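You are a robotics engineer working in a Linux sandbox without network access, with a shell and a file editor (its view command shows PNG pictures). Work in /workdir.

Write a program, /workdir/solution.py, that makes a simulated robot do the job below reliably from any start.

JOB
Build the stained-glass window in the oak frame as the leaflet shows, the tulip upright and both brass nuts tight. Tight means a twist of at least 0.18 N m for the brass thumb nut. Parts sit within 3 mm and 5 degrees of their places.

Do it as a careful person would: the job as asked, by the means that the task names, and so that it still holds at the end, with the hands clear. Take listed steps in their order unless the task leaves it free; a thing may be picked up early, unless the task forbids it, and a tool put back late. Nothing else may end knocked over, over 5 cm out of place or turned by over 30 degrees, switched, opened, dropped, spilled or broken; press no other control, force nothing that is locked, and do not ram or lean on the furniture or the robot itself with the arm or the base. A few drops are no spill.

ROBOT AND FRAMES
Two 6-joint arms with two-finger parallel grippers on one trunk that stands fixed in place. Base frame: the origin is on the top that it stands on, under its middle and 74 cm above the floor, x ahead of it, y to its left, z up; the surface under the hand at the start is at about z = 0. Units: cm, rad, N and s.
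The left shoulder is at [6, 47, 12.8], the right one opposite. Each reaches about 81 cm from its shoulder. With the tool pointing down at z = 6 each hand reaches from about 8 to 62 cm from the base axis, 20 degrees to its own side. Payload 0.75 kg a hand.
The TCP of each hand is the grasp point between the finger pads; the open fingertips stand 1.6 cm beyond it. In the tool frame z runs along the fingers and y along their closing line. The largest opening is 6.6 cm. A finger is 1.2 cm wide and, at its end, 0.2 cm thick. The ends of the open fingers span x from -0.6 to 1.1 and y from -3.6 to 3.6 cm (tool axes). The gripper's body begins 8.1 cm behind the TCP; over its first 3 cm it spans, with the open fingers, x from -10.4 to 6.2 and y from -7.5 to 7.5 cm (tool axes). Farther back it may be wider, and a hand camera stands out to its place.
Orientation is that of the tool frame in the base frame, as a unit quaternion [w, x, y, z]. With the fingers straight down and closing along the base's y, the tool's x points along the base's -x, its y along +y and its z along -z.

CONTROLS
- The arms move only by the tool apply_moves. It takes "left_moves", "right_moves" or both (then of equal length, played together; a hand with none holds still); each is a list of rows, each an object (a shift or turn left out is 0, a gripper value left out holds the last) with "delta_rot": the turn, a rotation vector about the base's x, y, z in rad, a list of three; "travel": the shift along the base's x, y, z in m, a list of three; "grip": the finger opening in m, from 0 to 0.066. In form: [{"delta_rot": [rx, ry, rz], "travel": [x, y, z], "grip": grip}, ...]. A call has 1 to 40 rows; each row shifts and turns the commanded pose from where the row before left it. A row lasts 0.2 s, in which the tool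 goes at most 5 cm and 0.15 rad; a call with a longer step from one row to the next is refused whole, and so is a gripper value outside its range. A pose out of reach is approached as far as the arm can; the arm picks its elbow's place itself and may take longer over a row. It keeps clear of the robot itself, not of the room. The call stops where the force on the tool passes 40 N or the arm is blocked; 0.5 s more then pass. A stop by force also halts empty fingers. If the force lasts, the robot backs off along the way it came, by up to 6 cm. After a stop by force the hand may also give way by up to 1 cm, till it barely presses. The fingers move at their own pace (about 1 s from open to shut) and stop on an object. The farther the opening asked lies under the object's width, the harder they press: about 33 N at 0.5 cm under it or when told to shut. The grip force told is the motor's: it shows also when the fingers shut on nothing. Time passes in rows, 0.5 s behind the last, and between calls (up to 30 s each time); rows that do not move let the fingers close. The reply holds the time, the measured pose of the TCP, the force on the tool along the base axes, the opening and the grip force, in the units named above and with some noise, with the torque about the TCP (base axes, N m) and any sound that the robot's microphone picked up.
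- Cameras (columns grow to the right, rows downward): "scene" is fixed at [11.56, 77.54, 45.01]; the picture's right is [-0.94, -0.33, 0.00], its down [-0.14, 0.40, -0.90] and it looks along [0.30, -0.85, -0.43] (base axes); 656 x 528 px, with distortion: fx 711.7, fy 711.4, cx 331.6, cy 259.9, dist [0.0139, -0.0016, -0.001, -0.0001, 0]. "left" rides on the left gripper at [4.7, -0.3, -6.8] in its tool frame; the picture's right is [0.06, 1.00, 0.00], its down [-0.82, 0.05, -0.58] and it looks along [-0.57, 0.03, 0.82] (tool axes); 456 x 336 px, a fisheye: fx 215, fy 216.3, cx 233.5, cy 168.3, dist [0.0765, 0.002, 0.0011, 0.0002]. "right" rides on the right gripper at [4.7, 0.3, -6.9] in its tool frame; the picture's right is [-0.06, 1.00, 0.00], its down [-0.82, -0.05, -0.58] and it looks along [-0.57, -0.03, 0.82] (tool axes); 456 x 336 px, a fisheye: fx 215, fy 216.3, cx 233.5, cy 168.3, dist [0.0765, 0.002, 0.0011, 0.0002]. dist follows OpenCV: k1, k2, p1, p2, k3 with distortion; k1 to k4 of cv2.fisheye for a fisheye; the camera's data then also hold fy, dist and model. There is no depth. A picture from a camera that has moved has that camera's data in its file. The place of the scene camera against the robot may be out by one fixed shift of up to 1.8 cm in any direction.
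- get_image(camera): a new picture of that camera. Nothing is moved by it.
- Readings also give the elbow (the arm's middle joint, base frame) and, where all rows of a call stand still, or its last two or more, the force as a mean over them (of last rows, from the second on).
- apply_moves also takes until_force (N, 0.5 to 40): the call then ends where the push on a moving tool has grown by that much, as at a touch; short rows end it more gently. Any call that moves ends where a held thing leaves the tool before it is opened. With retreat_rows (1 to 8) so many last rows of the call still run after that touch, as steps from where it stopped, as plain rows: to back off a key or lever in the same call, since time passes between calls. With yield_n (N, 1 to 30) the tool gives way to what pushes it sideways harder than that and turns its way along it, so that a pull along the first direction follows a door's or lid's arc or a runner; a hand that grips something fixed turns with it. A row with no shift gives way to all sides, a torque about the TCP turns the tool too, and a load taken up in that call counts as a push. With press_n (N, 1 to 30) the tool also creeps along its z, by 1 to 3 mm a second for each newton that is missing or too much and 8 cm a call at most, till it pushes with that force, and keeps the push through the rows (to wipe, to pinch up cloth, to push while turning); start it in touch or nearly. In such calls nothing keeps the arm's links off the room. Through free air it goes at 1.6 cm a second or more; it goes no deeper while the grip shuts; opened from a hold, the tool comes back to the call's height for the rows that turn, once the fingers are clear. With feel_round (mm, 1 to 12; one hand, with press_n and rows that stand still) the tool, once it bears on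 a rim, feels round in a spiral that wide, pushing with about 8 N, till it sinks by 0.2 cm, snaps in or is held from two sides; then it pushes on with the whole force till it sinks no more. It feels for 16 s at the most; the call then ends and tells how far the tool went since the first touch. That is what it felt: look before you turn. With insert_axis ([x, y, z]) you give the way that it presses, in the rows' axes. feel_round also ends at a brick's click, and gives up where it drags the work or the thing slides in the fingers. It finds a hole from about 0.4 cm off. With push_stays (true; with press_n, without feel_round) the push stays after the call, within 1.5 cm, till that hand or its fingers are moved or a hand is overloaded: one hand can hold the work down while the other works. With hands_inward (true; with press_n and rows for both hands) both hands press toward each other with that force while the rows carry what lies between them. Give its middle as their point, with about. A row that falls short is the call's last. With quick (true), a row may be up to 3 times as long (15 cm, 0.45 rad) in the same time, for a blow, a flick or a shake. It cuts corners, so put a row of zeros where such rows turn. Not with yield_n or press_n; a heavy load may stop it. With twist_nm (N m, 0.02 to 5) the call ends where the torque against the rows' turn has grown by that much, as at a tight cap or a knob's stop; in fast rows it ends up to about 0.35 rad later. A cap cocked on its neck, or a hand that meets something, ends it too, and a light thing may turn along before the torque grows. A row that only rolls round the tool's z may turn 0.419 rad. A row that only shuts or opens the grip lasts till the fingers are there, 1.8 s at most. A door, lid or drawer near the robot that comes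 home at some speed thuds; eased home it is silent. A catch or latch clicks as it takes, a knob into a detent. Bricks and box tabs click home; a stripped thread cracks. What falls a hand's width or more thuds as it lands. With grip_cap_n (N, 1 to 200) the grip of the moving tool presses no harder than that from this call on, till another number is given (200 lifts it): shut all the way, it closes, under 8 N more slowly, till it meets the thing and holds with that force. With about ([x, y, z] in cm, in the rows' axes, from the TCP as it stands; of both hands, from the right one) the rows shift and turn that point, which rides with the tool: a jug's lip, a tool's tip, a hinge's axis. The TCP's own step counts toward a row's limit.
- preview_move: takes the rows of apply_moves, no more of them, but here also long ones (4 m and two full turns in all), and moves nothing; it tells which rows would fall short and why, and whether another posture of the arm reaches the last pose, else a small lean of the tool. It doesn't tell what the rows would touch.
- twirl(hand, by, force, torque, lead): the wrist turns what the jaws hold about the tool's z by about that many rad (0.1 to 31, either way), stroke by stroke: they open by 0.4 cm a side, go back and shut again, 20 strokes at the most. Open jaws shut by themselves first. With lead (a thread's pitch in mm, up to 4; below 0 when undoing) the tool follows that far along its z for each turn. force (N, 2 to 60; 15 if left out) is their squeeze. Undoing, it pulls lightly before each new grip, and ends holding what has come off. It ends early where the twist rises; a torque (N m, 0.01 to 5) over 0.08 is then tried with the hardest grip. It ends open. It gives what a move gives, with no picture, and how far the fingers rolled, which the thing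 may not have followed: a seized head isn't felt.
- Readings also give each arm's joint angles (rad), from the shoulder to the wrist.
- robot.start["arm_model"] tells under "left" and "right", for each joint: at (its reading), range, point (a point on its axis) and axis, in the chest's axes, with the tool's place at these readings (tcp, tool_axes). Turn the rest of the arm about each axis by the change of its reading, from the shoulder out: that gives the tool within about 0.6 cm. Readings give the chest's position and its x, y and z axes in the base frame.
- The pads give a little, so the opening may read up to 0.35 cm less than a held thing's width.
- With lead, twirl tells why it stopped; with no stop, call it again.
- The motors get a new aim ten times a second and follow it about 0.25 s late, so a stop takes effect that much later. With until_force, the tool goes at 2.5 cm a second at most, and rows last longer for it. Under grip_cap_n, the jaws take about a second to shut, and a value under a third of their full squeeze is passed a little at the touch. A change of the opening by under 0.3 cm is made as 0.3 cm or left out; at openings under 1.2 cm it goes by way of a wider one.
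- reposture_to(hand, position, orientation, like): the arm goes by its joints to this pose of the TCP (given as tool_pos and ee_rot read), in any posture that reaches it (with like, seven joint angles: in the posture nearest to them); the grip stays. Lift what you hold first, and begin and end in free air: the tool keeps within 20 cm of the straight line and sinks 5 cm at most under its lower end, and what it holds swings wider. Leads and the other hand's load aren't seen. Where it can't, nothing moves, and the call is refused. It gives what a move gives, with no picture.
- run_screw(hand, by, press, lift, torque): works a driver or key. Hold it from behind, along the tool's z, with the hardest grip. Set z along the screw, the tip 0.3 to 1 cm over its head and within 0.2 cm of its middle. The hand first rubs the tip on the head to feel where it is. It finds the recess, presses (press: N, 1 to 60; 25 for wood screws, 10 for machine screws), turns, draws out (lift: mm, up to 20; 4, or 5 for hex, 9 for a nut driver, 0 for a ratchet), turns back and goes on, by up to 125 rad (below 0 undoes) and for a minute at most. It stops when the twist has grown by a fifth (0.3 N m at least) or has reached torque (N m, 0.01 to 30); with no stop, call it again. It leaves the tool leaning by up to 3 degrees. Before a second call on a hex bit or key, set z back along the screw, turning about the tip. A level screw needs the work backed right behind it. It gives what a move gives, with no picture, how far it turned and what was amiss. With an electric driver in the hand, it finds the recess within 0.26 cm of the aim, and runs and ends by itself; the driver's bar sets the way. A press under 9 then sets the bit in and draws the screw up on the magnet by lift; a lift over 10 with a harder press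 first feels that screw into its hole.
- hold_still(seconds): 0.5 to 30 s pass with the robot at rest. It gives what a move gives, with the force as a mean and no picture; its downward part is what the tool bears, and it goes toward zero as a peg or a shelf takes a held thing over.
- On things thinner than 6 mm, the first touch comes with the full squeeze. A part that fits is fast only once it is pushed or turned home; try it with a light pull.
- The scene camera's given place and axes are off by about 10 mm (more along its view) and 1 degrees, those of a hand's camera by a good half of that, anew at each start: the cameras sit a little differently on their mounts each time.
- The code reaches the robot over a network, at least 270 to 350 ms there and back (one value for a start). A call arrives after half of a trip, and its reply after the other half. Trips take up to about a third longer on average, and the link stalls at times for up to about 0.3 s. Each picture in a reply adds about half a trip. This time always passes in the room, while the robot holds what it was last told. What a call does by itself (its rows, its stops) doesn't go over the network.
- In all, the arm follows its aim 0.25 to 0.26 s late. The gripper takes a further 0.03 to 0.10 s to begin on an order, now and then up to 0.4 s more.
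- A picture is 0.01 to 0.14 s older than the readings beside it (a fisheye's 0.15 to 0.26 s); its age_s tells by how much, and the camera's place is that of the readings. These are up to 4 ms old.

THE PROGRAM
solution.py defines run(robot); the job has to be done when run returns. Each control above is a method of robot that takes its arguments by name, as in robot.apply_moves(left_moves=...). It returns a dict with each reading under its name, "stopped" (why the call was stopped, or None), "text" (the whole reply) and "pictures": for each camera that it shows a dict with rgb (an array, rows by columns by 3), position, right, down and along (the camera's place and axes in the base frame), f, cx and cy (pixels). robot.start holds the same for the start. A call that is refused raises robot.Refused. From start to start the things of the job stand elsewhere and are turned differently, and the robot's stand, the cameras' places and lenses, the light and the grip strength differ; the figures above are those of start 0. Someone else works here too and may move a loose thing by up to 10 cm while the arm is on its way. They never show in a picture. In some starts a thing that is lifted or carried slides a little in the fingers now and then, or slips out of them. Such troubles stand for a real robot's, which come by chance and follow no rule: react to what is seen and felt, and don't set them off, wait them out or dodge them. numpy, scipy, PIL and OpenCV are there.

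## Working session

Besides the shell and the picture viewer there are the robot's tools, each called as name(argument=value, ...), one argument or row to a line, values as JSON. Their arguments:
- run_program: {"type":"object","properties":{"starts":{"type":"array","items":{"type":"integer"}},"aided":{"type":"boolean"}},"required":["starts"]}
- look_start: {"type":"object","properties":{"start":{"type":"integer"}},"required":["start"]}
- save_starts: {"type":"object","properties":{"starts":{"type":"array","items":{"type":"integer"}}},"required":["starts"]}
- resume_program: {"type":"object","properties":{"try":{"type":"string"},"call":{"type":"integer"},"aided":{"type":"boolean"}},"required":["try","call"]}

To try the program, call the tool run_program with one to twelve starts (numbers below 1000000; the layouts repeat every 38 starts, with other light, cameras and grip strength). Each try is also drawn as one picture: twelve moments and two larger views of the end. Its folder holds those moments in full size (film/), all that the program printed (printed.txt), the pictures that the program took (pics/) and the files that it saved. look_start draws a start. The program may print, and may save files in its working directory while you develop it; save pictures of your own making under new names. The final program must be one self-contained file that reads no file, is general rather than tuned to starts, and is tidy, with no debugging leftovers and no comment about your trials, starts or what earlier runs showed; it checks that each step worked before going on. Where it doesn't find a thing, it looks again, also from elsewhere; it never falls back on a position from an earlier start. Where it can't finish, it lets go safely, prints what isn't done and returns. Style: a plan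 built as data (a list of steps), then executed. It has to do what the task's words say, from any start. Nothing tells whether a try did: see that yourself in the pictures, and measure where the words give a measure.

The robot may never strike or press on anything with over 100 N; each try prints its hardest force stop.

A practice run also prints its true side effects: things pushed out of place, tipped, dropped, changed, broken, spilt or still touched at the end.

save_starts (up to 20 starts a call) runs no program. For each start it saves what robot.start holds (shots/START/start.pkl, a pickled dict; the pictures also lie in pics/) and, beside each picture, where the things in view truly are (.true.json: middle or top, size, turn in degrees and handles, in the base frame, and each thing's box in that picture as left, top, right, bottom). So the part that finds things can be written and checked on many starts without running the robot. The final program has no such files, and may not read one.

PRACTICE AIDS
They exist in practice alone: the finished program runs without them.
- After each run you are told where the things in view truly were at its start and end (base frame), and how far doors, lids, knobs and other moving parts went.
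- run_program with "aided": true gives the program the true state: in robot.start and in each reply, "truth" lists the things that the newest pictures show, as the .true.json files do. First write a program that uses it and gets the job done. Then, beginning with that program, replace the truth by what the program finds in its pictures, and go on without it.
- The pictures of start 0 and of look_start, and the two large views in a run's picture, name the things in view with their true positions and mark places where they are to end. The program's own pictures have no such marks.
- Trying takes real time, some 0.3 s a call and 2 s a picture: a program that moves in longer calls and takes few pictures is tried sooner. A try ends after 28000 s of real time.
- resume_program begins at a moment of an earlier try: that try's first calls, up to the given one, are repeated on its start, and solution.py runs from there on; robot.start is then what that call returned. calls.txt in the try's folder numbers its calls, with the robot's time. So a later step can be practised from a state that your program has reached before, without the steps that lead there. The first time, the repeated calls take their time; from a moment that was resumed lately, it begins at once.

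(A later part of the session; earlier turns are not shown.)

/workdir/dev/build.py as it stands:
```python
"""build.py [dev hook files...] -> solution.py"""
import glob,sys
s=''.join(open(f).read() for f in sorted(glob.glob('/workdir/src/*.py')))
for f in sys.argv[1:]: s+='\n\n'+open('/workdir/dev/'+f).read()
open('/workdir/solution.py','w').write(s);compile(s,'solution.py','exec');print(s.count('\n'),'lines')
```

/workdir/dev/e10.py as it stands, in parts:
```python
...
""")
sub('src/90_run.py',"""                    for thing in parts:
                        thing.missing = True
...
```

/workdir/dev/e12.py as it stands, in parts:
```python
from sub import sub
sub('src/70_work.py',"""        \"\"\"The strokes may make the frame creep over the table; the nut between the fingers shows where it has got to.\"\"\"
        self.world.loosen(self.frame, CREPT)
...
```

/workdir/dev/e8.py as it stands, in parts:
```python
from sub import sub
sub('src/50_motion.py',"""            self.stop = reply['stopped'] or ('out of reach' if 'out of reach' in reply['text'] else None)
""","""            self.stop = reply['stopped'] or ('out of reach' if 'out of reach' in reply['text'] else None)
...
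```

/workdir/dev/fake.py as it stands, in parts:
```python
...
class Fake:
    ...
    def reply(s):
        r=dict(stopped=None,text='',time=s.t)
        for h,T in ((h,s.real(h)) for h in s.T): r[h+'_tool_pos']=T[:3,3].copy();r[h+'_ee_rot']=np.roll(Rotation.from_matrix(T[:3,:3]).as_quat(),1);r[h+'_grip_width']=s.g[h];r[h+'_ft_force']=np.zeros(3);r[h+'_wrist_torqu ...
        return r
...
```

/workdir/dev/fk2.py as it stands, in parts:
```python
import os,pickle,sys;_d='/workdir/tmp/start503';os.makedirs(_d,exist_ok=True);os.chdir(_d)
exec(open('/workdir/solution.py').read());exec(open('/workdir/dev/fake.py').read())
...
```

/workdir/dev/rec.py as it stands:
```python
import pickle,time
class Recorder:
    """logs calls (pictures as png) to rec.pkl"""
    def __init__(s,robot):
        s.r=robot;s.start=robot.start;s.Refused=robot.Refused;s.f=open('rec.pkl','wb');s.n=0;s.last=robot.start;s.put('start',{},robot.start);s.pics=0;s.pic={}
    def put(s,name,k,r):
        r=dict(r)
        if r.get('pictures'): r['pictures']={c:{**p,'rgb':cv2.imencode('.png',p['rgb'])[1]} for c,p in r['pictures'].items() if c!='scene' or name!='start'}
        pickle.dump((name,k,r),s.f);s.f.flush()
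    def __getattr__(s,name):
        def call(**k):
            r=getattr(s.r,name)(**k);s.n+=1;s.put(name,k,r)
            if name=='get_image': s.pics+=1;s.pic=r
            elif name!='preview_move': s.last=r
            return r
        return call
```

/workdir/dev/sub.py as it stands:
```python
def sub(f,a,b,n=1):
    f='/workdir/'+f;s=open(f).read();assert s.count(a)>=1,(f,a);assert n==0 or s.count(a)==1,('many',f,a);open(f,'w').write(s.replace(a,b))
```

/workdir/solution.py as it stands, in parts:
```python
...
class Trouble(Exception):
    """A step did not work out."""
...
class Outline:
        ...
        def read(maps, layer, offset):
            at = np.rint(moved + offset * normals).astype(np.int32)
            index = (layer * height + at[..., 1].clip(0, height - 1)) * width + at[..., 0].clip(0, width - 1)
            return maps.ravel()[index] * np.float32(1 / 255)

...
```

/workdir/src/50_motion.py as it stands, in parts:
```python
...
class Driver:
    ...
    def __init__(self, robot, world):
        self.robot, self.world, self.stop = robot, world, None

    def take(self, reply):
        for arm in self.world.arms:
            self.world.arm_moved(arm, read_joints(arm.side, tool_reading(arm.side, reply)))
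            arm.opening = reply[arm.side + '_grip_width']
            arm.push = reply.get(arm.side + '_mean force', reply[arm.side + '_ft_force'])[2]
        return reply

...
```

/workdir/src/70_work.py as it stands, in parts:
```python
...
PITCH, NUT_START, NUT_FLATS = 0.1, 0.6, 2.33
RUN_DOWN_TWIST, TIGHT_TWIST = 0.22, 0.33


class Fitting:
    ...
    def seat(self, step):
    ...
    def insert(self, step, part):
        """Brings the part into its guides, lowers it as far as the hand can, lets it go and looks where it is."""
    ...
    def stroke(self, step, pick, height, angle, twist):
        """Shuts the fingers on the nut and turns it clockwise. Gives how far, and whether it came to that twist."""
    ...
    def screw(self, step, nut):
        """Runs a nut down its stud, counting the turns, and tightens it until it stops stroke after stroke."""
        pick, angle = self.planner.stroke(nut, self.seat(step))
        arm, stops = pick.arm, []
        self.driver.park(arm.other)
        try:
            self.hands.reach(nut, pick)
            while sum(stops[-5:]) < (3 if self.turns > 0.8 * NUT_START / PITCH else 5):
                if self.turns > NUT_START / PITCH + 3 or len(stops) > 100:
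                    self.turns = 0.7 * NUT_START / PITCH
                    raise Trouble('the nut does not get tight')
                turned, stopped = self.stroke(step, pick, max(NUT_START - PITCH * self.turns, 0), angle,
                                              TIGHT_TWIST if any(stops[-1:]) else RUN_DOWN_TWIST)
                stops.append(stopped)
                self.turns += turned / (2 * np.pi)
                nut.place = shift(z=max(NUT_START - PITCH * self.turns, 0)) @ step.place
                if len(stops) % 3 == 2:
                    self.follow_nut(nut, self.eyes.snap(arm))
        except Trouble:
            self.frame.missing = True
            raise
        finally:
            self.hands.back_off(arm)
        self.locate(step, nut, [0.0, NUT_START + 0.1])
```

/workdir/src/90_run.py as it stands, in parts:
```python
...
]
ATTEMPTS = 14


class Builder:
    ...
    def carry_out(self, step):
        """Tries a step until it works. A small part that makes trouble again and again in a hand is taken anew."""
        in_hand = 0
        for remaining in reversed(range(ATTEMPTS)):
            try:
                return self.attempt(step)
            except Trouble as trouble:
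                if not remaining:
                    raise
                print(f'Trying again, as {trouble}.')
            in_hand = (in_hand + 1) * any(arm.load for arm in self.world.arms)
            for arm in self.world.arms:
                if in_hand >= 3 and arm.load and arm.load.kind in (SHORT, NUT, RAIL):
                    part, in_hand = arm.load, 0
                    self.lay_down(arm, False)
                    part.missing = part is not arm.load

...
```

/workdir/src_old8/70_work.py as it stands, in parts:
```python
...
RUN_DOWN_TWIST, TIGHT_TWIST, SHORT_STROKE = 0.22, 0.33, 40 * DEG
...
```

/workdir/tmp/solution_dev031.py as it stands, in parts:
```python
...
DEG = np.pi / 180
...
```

```bash
cd /workdir; python3 - <<'E'
import sys;sys.path.insert(0,'dev')
from sub import sub
sub('src/70_work.py',"RUN_DOWN_TWIST, TIGHT_TWIST = 0.22, 0.33\n","RUN_DOWN_TWIST, TIGHT_TWIST, SHORT_STROKE = 0.22, 0.33, 50 * DEG\n")
sub('src/70_work.py','''        """Runs a nut down its stud, counting the turns, and tightens it until it stops stroke after stroke."""
        pick, angle = self.planner.stroke(nut, self.seat(step))
        arm, stops = pick.arm, []
''','''        """Runs a nut down its stud, counting the turns, and tightens it until it stops stroke after stroke.

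        A leaning hand keeps its strokes short once the nut is down, as it would slip off it in a long one.
        """
        pick, longest = self.planner.stroke(nut, self.seat(step))
        arm, stops, leaning = pick.arm, [], pick.tool[2, 2] > -0.9
''')
sub('src/70_work.py','''                turned, stopped = self.stroke(step, pick, max(NUT_START - PITCH * self.turns, 0), angle,
                                              TIGHT_TWIST if any(stops[-1:]) else RUN_DOWN_TWIST)
''','''                height = max(NUT_START - PITCH * self.turns, 0)
                to_go = 0 if any(stops[-3:]) else 2 * np.pi * height / PITCH
                angle = min(longest, max(to_go, SHORT_STROKE)) if leaning else longest
                turned, stopped = self.stroke(step, pick, height, angle, TIGHT_TWIST if any(stops[-1:]) else RUN_DOWN_TWIST)
''')
E
python3 dev/build.py rec.py ck.py h_7.py; grep "screw" runs/031_start697/log.txt; grep -vE "^  pic|^   try|^CK|held-err|  see |^    at|  aim|  hold" runs/031_start693/log.txt | sed -n 3,40p | cut -c1-170;  grep -vE "^  pic|^   try|^CK|held-err|  see |^    at|  aim|  hold" runs/031_start690/log.txt | sed -n 3,32p | cut -c1-170
```

```text
2950 lines
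CK 744 (12, 'screw') t=1922 cpu=113
CK 872 (13, 'screw') t=2337 cpu=124
CK 982 (13, 'screw') t=2717 cpu=130
CK 1004 (13, 'screw') t=2776 cpu=134
STEP 0 long strip
  reach 27 long strip [ 42.11 -30.94  10.  ] right w 1.2 open 3.2 cost 3.84 askew [0. 0. 0.] misses 0
  shut 36 1.15 lean 50 [ 0.   -0.08 -0.13 -0.1   0.    0.  ]
 over 40 release 0.0 lean 49 frame-err [0.64 0.16]
TROUBLE 91 the long strip has slid in the fingers
 HANDOVER 91
  reach 94 long strip [36.16 -9.8  36.82] left w 1.2 open 3.2 cost 14.93 askew [0. 0. 0.] misses 0
  shut 102 1.15 lean 85 [ 0.    0.03 -0.05 -0.08  0.   -0.  ]
 HANDOVER 105
  reach 109 long strip [30.95  1.52 40.03] right w 1.2 open 3.2 cost 8.93 askew [0. 0. 0.] misses 0
  shut 117 1.15 lean 107 [-0.   -0.12  0.1  -0.19  0.    0.  ]
 over 122 release 0.0 lean 49 frame-err [0.55 0.29]
TROUBLE 176 the long strip has slid in the fingers
 HANDOVER 176
  reach 179 long strip [ 37.33 -11.28  36.92] left w 1.2 open 3.2 cost 14.93 askew [0. 0. 0.] misses 0
  shut 187 1.15 lean 102 [-0.   -0.07  0.09  0.14  0.    0.  ]
 HANDOVER 190
  reach 193 long strip [39.43 -5.64 40.53] right w 1.2 open 3.2 cost 8.93 askew [0. 0. 0.] misses 0
  shut 201 1.15 lean 66 [ 0.    0.01  0.06  0.18 -0.   -0.  ]
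 over 206 release 0.0 lean 49 frame-err [0.52 0.32]
   SLIDE 0.25
TROUBLE 264 the long strip has slid in the fingers
 HANDOVER 264
  reach 267 long strip [28.66  0.94 39.3 ] left w 1.2 open 3.2 cost 14.93 askew [0. 0. 0.] misses 0
  shut 275 1.15 lean 111 [-0.   -0.01  0.12  0.43  0.    0.  ]
 HANDOVER 278
  reach 281 long strip [26.43 -3.25 32.02] right w 1.2 open 3.2 cost 8.93 askew [0. 0. 0.] misses 0
  shut 289 1.15 lean 60 [-0.   -0.09  0.15 -0.31  0.    0.  ]
 over 296 release 0.0 lean 49 frame-err [0.49 0.35]
TROUBLE 345 the long strip has slid in the fingers
 HANDOVER 345
  reach 348 long strip [ 38.86 -11.66  27.98] left w 1.2 open 3.2 cost 14.93 askew [0. 0. 0.] misses 0
  shut 356 1.15 lean 114 [-0.   -0.04  0.05 -0.33  0.   -0.  ]
 HANDOVER 359
  reach 362 long strip [ 34.22 -11.25  35.5 ] right w 1.2 open 3.2 cost 8.93 askew [0. 0. 0.] misses 0
  shut 370 1.15 lean 64 [ 0.    0.09 -0.04  0.06 -0.    0.  ]
 over 377 release 0.0 lean 51 frame-err [0.46 0.39]
    TRUTH 421 long lead strip [ 46.4 -17.8  10. ] -11.0 0
STEP 0 long strip
  reach 27 long strip [ 42.6  -22.36  10.  ] right w 1.2 open 3.2 cost 0.9 askew [0. 0. 0.] misses 0
  shut 36 1.15 lean 50 [ 0.   -0.01 -0.05 -0.22  0.   -0.  ]
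   SLIDE -1.25
 over 40 release 0.0 lean 52 frame-err [ 0.12 -0.07]
    TRUTH 42 long lead strip [25.6 -6.4  8.6] 19.0 24
    TRUTH 53 long lead strip [25.6 -6.7  8.5] 19.0 25
    TRUTH 55 long lead strip [26.1 -9.2  7.1] 18.0 42
    TRUTH 74 long lead strip [26.2 -9.6  6.4] 19.0 48
    TRUTH 79 long lead strip [ 26.6 -10.4   3.3] 19.0 77
TROUBLE 89 the long strip is not seen in its place
 SEARCH 89 long strip [24.79 -4.08 10.  ]
 found 93 [ 26.79 -10.47   3.09] [0.01 0.98 0.21]
  reach 93 long strip [ 26.79 -10.47   3.09] right w 1.2 open 3.2 cost 0.32 askew [0. 0. 0.] misses 0
  shut 103 1.15 lean 13 [ 0.   -0.1   0.01  0.06  0.    0.  ]
 over 107 release 0.0 lean 90 frame-err [ 0.21 -0.07]
    TRUTH 123 long lead strip [24.6 -4.  10. ] 18.0 0
 located 124 [-0.02  0.01 -0.01 -0.01 -0.   -0.13]
STEP 1 long strip
  reach 125 long strip [ 42.39 -28.27  10.  ] right w 1.2 open 3.2 cost 0.9 askew [0. 0. 0.] misses 0
  shut 135 1.15 lean 50 [-0.   -0.08 -0.07 -0.08 -0.    0.  ]
 over 139 release 0.0 lean 53 frame-err [ 0.21 -0.08]
    TRUTH 141 long lead strip [31.  -1.8 12.6] 18.0 6
    TRUTH 141 short lead strip [ 35.2 -25.9   1.4] -4.0 0
    TRUTH 144 strip board [ 31.1 -26.1   1.9] -90.0 0
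TROUBLE 146 the long strip has slid in the fingers
 over 148 release 0.0 lean 63 frame-err [ 0.19 -0.08]
   SLIDE -0.75
TROUBLE 176 the long strip has slid in the fingers
 over 178 release 0.0 lean 78 frame-err [ 0.18 -0.07]
```

```bash
cd /workdir; echo 031_start697/ck_872.pkl > dev/resume.txt; awk '/over 40 /{f=1} /TROUBLE 91/{f=0} f' runs/031_start693/log.txt | grep -v "^   try" | cut -c1-130 | head -90
```

```text
 over 40 release 0.0 lean 49 frame-err [0.64 0.16]
  see 41 left True 18.78 [ 0.3  -0.91  0.28]
    held-err 42 [ 0.71 -0.05  0.06] tilt 1 1
  hold 42 1.15 [   1.19   -0.      1.45  135.94    0.89 -116.38]
  pic 42 r  lo0.79
    held-err 43 [ 0.71 -0.05  0.04] tilt 1 1
  pic 43 l  oa0.67 oa0.68 lo0.84
    at 44 0.04 [0.07 0.07] z [3.11 3.12] F [0.36 0.05 1.38]
    held-err 45 [ 0.65  0.26 -0.06] tilt 0 0
  hold 45 1.15 [   1.19    0.      1.46  135.66    0.7  -116.2 ]
  pic 45 r  lo0.84
    held-err 46 [0.65 0.23 0.05] tilt 0 1
   aim 0 [0. 0.]
  pic 46 l  oa0.68 oa0.70 lo0.81
    at 47 0.12 [0.02 0.02] z [2.89 2.9 ] F [ 0.91 -0.52  1.51]
    at 48 -0.01 [-0.06 -0.06] z [2.87 2.87] F [ 0.29 -0.48  1.53]
    at 49 -0.11 [-0.44 -0.45] z [2.67 2.66] F [ 1.23 -0.18  8.42]
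    at 50 -0.03 [0.1 0.1] z [3.07 3.07] F [ 0.95  0.72 -5.52]
   aim 2 [0.03 0.06]
    at 51 -0.06 [0.13 0.13] z [3.08 3.08] F [ 0.34 -0.76  1.64]
    at 52 0.03 [-0.   -0.01] z [3.07 3.07] F [ 0.6  -0.39  1.71]
    at 53 -0.01 [-0.38 -0.39] z [2.66 2.66] F [ 1.29 -0.87  8.33]
    at 54 0.31 [-0.15 -0.15] z [2.98 2.98] F [ 0.88  0.83 -5.3 ]
   aim 4 [-0.06  0.09]
    at 55 -0.21 [0.21 0.21] z [3.34 3.34] F [ 0.76 -0.34  1.81]
    at 56 -0.17 [0.08 0.08] z [2.74 2.75] F [ 0.76 -0.43  1.53]
    at 57 0.02 [0.1 0.1] z [2.99 2.99] F [ 0.58 -0.34  1.6 ]
    at 58 0.05 [0.13 0.13] z [3.02 3.02] F [-0.19 -0.64  1.3 ]
    at 59 -0.16 [-0.34 -0.35] z [2.65 2.64] F [ 0.01 -0.36  7.08]
    at 60 -0.08 [0.07 0.07] z [3.05 3.05] F [ 1.3   0.9  -4.94]
   aim 6 [-0.12  0.03]
    at 61 -0.35 [-0.04 -0.05] z [3.09 3.09] F [ 0.67 -0.26  1.64]
    at 62 -0.08 [0.19 0.2 ] z [2.91 2.91] F [ 0.67 -0.43  1.72]
    at 63 0.06 [0.15 0.15] z [2.79 2.79] F [-0.02 -0.32  1.5 ]
    at 64 -0.06 [-0.1  -0.11] z [3.01 3.01] F [ 0.83 -0.18  1.55]
    at 65 -0.11 [-0.47 -0.48] z [2.66 2.66] F [-1.52 -0.6   7.67]
    at 66 -0.12 [-0.06 -0.06] z [3.06 3.06] F [ 1.6   1.02 -5.16]
  see 67 left True 18.27 [ 0.64 -0.63  0.43]
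    held-err 68 [ 0.62  0.49 -0.1 ] tilt 5 0
  hold 68 1.15 [   1.17    0.01    1.53  140.59    1.03 -109.94]
  pic 68 r  lo0.34 lo0.77
    held-err 69 [ 0.56  0.23 -0.05] tilt 5 6
  pic 69 l  oa0.68 oa0.65 lo0.65 lo0.64 lo0.64
    at 70 -0.11 [0.03 0.03] z [3.41 3.41] F [ 0.67 -0.18  1.27]
    held-err 71 [0.56 0.24 0.04] tilt 0 0
  hold 71 1.15 [   1.17    0.01    1.53  140.53    0.99 -109.97]
  pic 71 r  lo0.74
    held-err 72 [0.56 0.26 0.05] tilt 0 0
   aim 8 [0. 0.]
  pic 72 l  oa0.69 oa0.68 lo0.62 lo0.63 lo0.63
    at 73 -0.01 [0.06 0.05] z [2.96 2.96] F [ 0.78 -0.23  1.47]
    at 74 -0.05 [-0.38 -0.38] z [2.63 2.63] F [-0.97 -0.7   7.32]
    at 75 0.07 [-0.05 -0.05] z [3.11 3.12] F [ 0.9   0.68 -5.04]
   aim 10 [ 0.03 -0.06]
    at 76 -0.02 [0.01 0.01] z [3.04 3.04] F [ 0.59 -0.62  1.8 ]
    at 77 -0.05 [-0.44 -0.45] z [2.62 2.62] F [-0.95 -0.93  7.54]
    at 78 -0.02 [-0.11 -0.11] z [3.21 3.21] F [ 1.16  0.8  -5.6 ]
   aim 12 [ 0.06 -0.09]
    at 79 0.17 [-0.12 -0.12] z [3.05 3.05] F [ 0.35 -0.6   1.99]
    at 80 0.03 [-0.08 -0.08] z [2.96 2.96] F [ 0.16 -0.69  1.02]
    at 81 -0.05 [-0.41 -0.41] z [2.6 2.6] F [ 0.2  -1.03  7.39]
    at 82 0.2 [-0.09 -0.1 ] z [3.1  3.11] F [ 1.14  0.84 -5.13]
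   aim 14 [0.15 0.03]
    at 83 0.13 [0.14 0.14] z [3.21 3.2 ] F [ 0.69 -0.65  1.65]
    at 84 0.11 [-0.02 -0.02] z [2.9 2.9] F [ 0.88 -0.49  1.21]
    at 85 -0.01 [-0.36 -0.37] z [2.64 2.64] F [ 0.   -0.86  6.94]
    at 86 0.14 [-0.01 -0.01] z [3.05 3.06] F [ 1.1   0.93 -5.5 ]
  see 88 left True 22.73 [ 0.16 -0.37  0.92]
    held-err 89 [ 0.66  0.56 -0.03] tilt 5 0
  hold 89 1.15 [   0.99    0.01    1.64  145.01    0.85 -103.99]
  pic 89 r  lo0.52 lo0.84
    held-err 90 [ 0.62  0.29 -0.22] tilt 5 5
  pic 90 l  oa0.88 lo0.78
    at 91 -0.1 [1.14 1.14] z [4.48 4.47] F [ 1.28  0.87 -5.06]
```

resume_program(
  try="031_start697",
  call=872,
  aided=true,
)

```text
start 697: the program ran to its end; ended at 2712 s after 114 calls; force stops 0; side effects: none; picture: runs/032_start697/film.png
truly, at the start (base frame, cm): oak frame middle [34.0, -5.6, 11.0], turned -174.0 degrees; long lead strip middle [50.5, -26.9, 10.0], turned -99.0 degrees; long lead strip middle [49.7, -32.7, 10.0], turned -99.0 degrees; short lead strip middle [18.9, 6.9, 0.6], turned 27.0 degrees; short lead strip middle [18.2, -21.3, 0.6], turned 46.0 degrees; short lead strip middle [37.5, -17.1, 0.6], turned 172.0 degrees; blue pane middle [39.3, 26.1, 4.6], turned -75.0 degrees; leaf pane middle [28.8, 32.1, 4.6], turned -75.0 degrees; blue pane middle [20.6, 29.9, 4.6], turned -75.0 degrees; amber pane middle [31.1, 23.8, 4.6], turned -75.0 degrees; tulip pane middle [22.9, 21.6, 4.6], turned -75.0 degrees; amber pane middle [37.0, 34.4, 4.6], turned -75.0 degrees; top rail middle [32.9, -40.3, 1.4], turned -28.0 degrees; brass thumb nut middle [37.1, 5.5, 1.5], turned -95.0 degrees; brass thumb nut middle [44.3, -16.9, 1.5], turned -69.0 degrees; pane rack middle [30.0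, 28.0, 1.0], turned -75.0 degrees
truly, at the end (base frame, cm): oak frame middle [34.0, -5.8, 11.0], turned -173.0 degrees; long lead strip middle [30.8, -6.1, 10.0], turned 7.0 degrees; long lead strip middle [37.2, -5.4, 10.0], turned 7.0 degrees; short lead strip middle [40.4, -5.0, 11.3], turned 7.0 degrees; short lead strip middle [34.0, -5.8, 11.3], turned -173.0 degrees; short lead strip middle [27.6, -6.6, 11.3], turned 7.0 degrees; blue pane middle [40.3, -5.0, 7.2], turned 7.0 degrees; leaf pane middle [34.0, -5.8, 7.2], turned 7.0 degrees; blue pane middle [27.7, -6.5, 7.2], turned 7.0 degrees; amber pane middle [27.7, -6.5, 15.4], turned 7.0 degrees; tulip pane middle [34.0, -5.7, 15.4], turned 7.0 degrees; amber pane middle [40.4, -5.0, 15.4], turned 6.0 degrees; top rail middle [34.0, -5.7, 19.7], turned -173.0 degrees; brass thumb nut middle [44.4, -4.5, 22.2], turned -88.0 degrees; brass thumb nut middle [23.6, -7.0, 22.2], turned -36.0 degrees; burr shaft middle [41.5, 52.5, 7.5], turned -90.0 degrees
done 14 t=2712 cpu=10 []
```

```bash
cd /workdir; grep -E "stroke|TROUBLE" runs/032_start697/log.txt | tail -10 | sed -e "s/'[^']*'//" | cut -c1-140; python3 dev/build.py; grep -n "os\.\|pickle\|log(" solution.py | head
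```

```text
  stroke 942 right lean 40 h 0.17 turned 119.77 False asked 120.0 [2.47, 22.9, 2.47, ] [(20.9, 68.0), (20.7, -36.0)]
  stroke 947 right lean 40 h 0.13 turned 119.62 False asked 120.0 [2.51, 22.8, 2.45, ] [(20.8, 69.0), (20.7, -36.0)]
  stroke 951 right lean 40 h 0.1 turned 120.33 False asked 120.0 [2.36, 23.2, 2.34, ] [(20.8, 69.0), (20.7, -36.0)]
  stroke 955 right lean 40 h 0.07 turned 119.8 False asked 120.0 [2.49, 23.4, 2.47, ] [(20.8, 69.0), (20.7, -36.0)]
  stroke 960 right lean 40 h 0.03 turned 119.5 False asked 120.0 [2.51, 22.7, 2.51, ] [(20.7, 67.0), (20.7, -36.0)]
  stroke 964 right lean 39 h 0.0 turned 29.0 True asked 50.0 [2.34, 22.6, 2.34, ] [(20.7, 67.0), (20.7, -36.0)]
  stroke 968 right lean 39 h 0 turned 48.68 False asked 50.0 [2.49, 23.2, 2.43, ] [(20.7, 67.0), (20.7, -36.0)]
  stroke 973 right lean 40 h 0 turned 0.14 True asked 50.0 [2.43, 23.1, 2.45, ] [(20.7, -87.0), (20.7, -36.0)]
  stroke 977 right lean 40 h 0 turned 48.54 False asked 50.0 [2.41, 22.9, 2.43, ] [(20.7, -87.0), (20.7, -36.0)]
  stroke 981 right lean 40 h 0 turned 0.56 True asked 50.0 [2.41, 22.4, 2.43, ] [(20.7, -87.0), (20.7, -36.0)]
2799 lines
440:    level = np.log(cv2.GaussianBlur(rgb.astype(np.float32), (0, 0), 0.7) + 10)
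```

```bash
cd /workdir; python3 - <<'E'
import sys;sys.path.insert(0,'dev')
from sub import sub
sub('src/50_motion.py',"self.robot, self.world, self.stop = robot, world, None","self.robot, self.world, self.stop, self.time = robot, world, None, 0.0")
sub('src/50_motion.py',"    def take(self, reply):\n","    def take(self, reply):\n        self.time = reply['time']\n")
sub('src/90_run.py',"ATTEMPTS = 14\n","ATTEMPTS, PATIENCE = 14, 4000.0\n")
sub('src/90_run.py',"        for remaining in reversed(range(ATTEMPTS)):\n","        for remaining in reversed(range(ATTEMPTS)):\n            if self.driver.time > PATIENCE:\n                raise Trouble('the job takes far longer than it should')\n")
E
python3 dev/build.py; cp solution.py tmp/final_b.py; mkdir -p tmp/start1; cat > dev/fk3.py <<'E'
s=open('/workdir/dev/fk2.py').read().replace("start503","start1")
exec(s)
E
timeout 100 python3 dev/fk3.py 3 | tail -3; python3 -m pyflakes solution.py 2>&1 | head -5; sed -n 1,24p solution.py
```

```text
2802 lines
The window is built and both nuts are tight.
python3.13: No module named pyflakes
"""Builds the stained-glass window with two arms and their hand cameras.

Every thing is a model of convex solids whose edges are fitted to the pictures. One Kalman filter
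keeps the things' poses together with the arms' own errors, so that a held part is known against
the frame far better than the readings tell. Units are cm, rad and N; a pose is a 4 x 4 matrix and
a twist is (shift, rotation vector).
"""
import contextlib
import functools
import itertools
from collections import namedtuple

import cv2
import numpy as np
from scipy.linalg import block_diag
from scipy.optimize import linear_sum_assignment
from scipy.spatial import ConvexHull
from scipy.spatial.transform import Rotation

cv2.setNumThreads(1)
RANDOM = np.random.default_rng(1)
DEG = np.pi / 180
X, Y, Z = np.eye(3)
```

```bash
cd /workdir && cmp solution.py tmp/final_b.py && echo same; python3 -c "import ast;ast.parse(open('/workdir/solution.py').read());print('ok')"; wc -l solution.py
```

```text
same
ok
2802 solution.py
```

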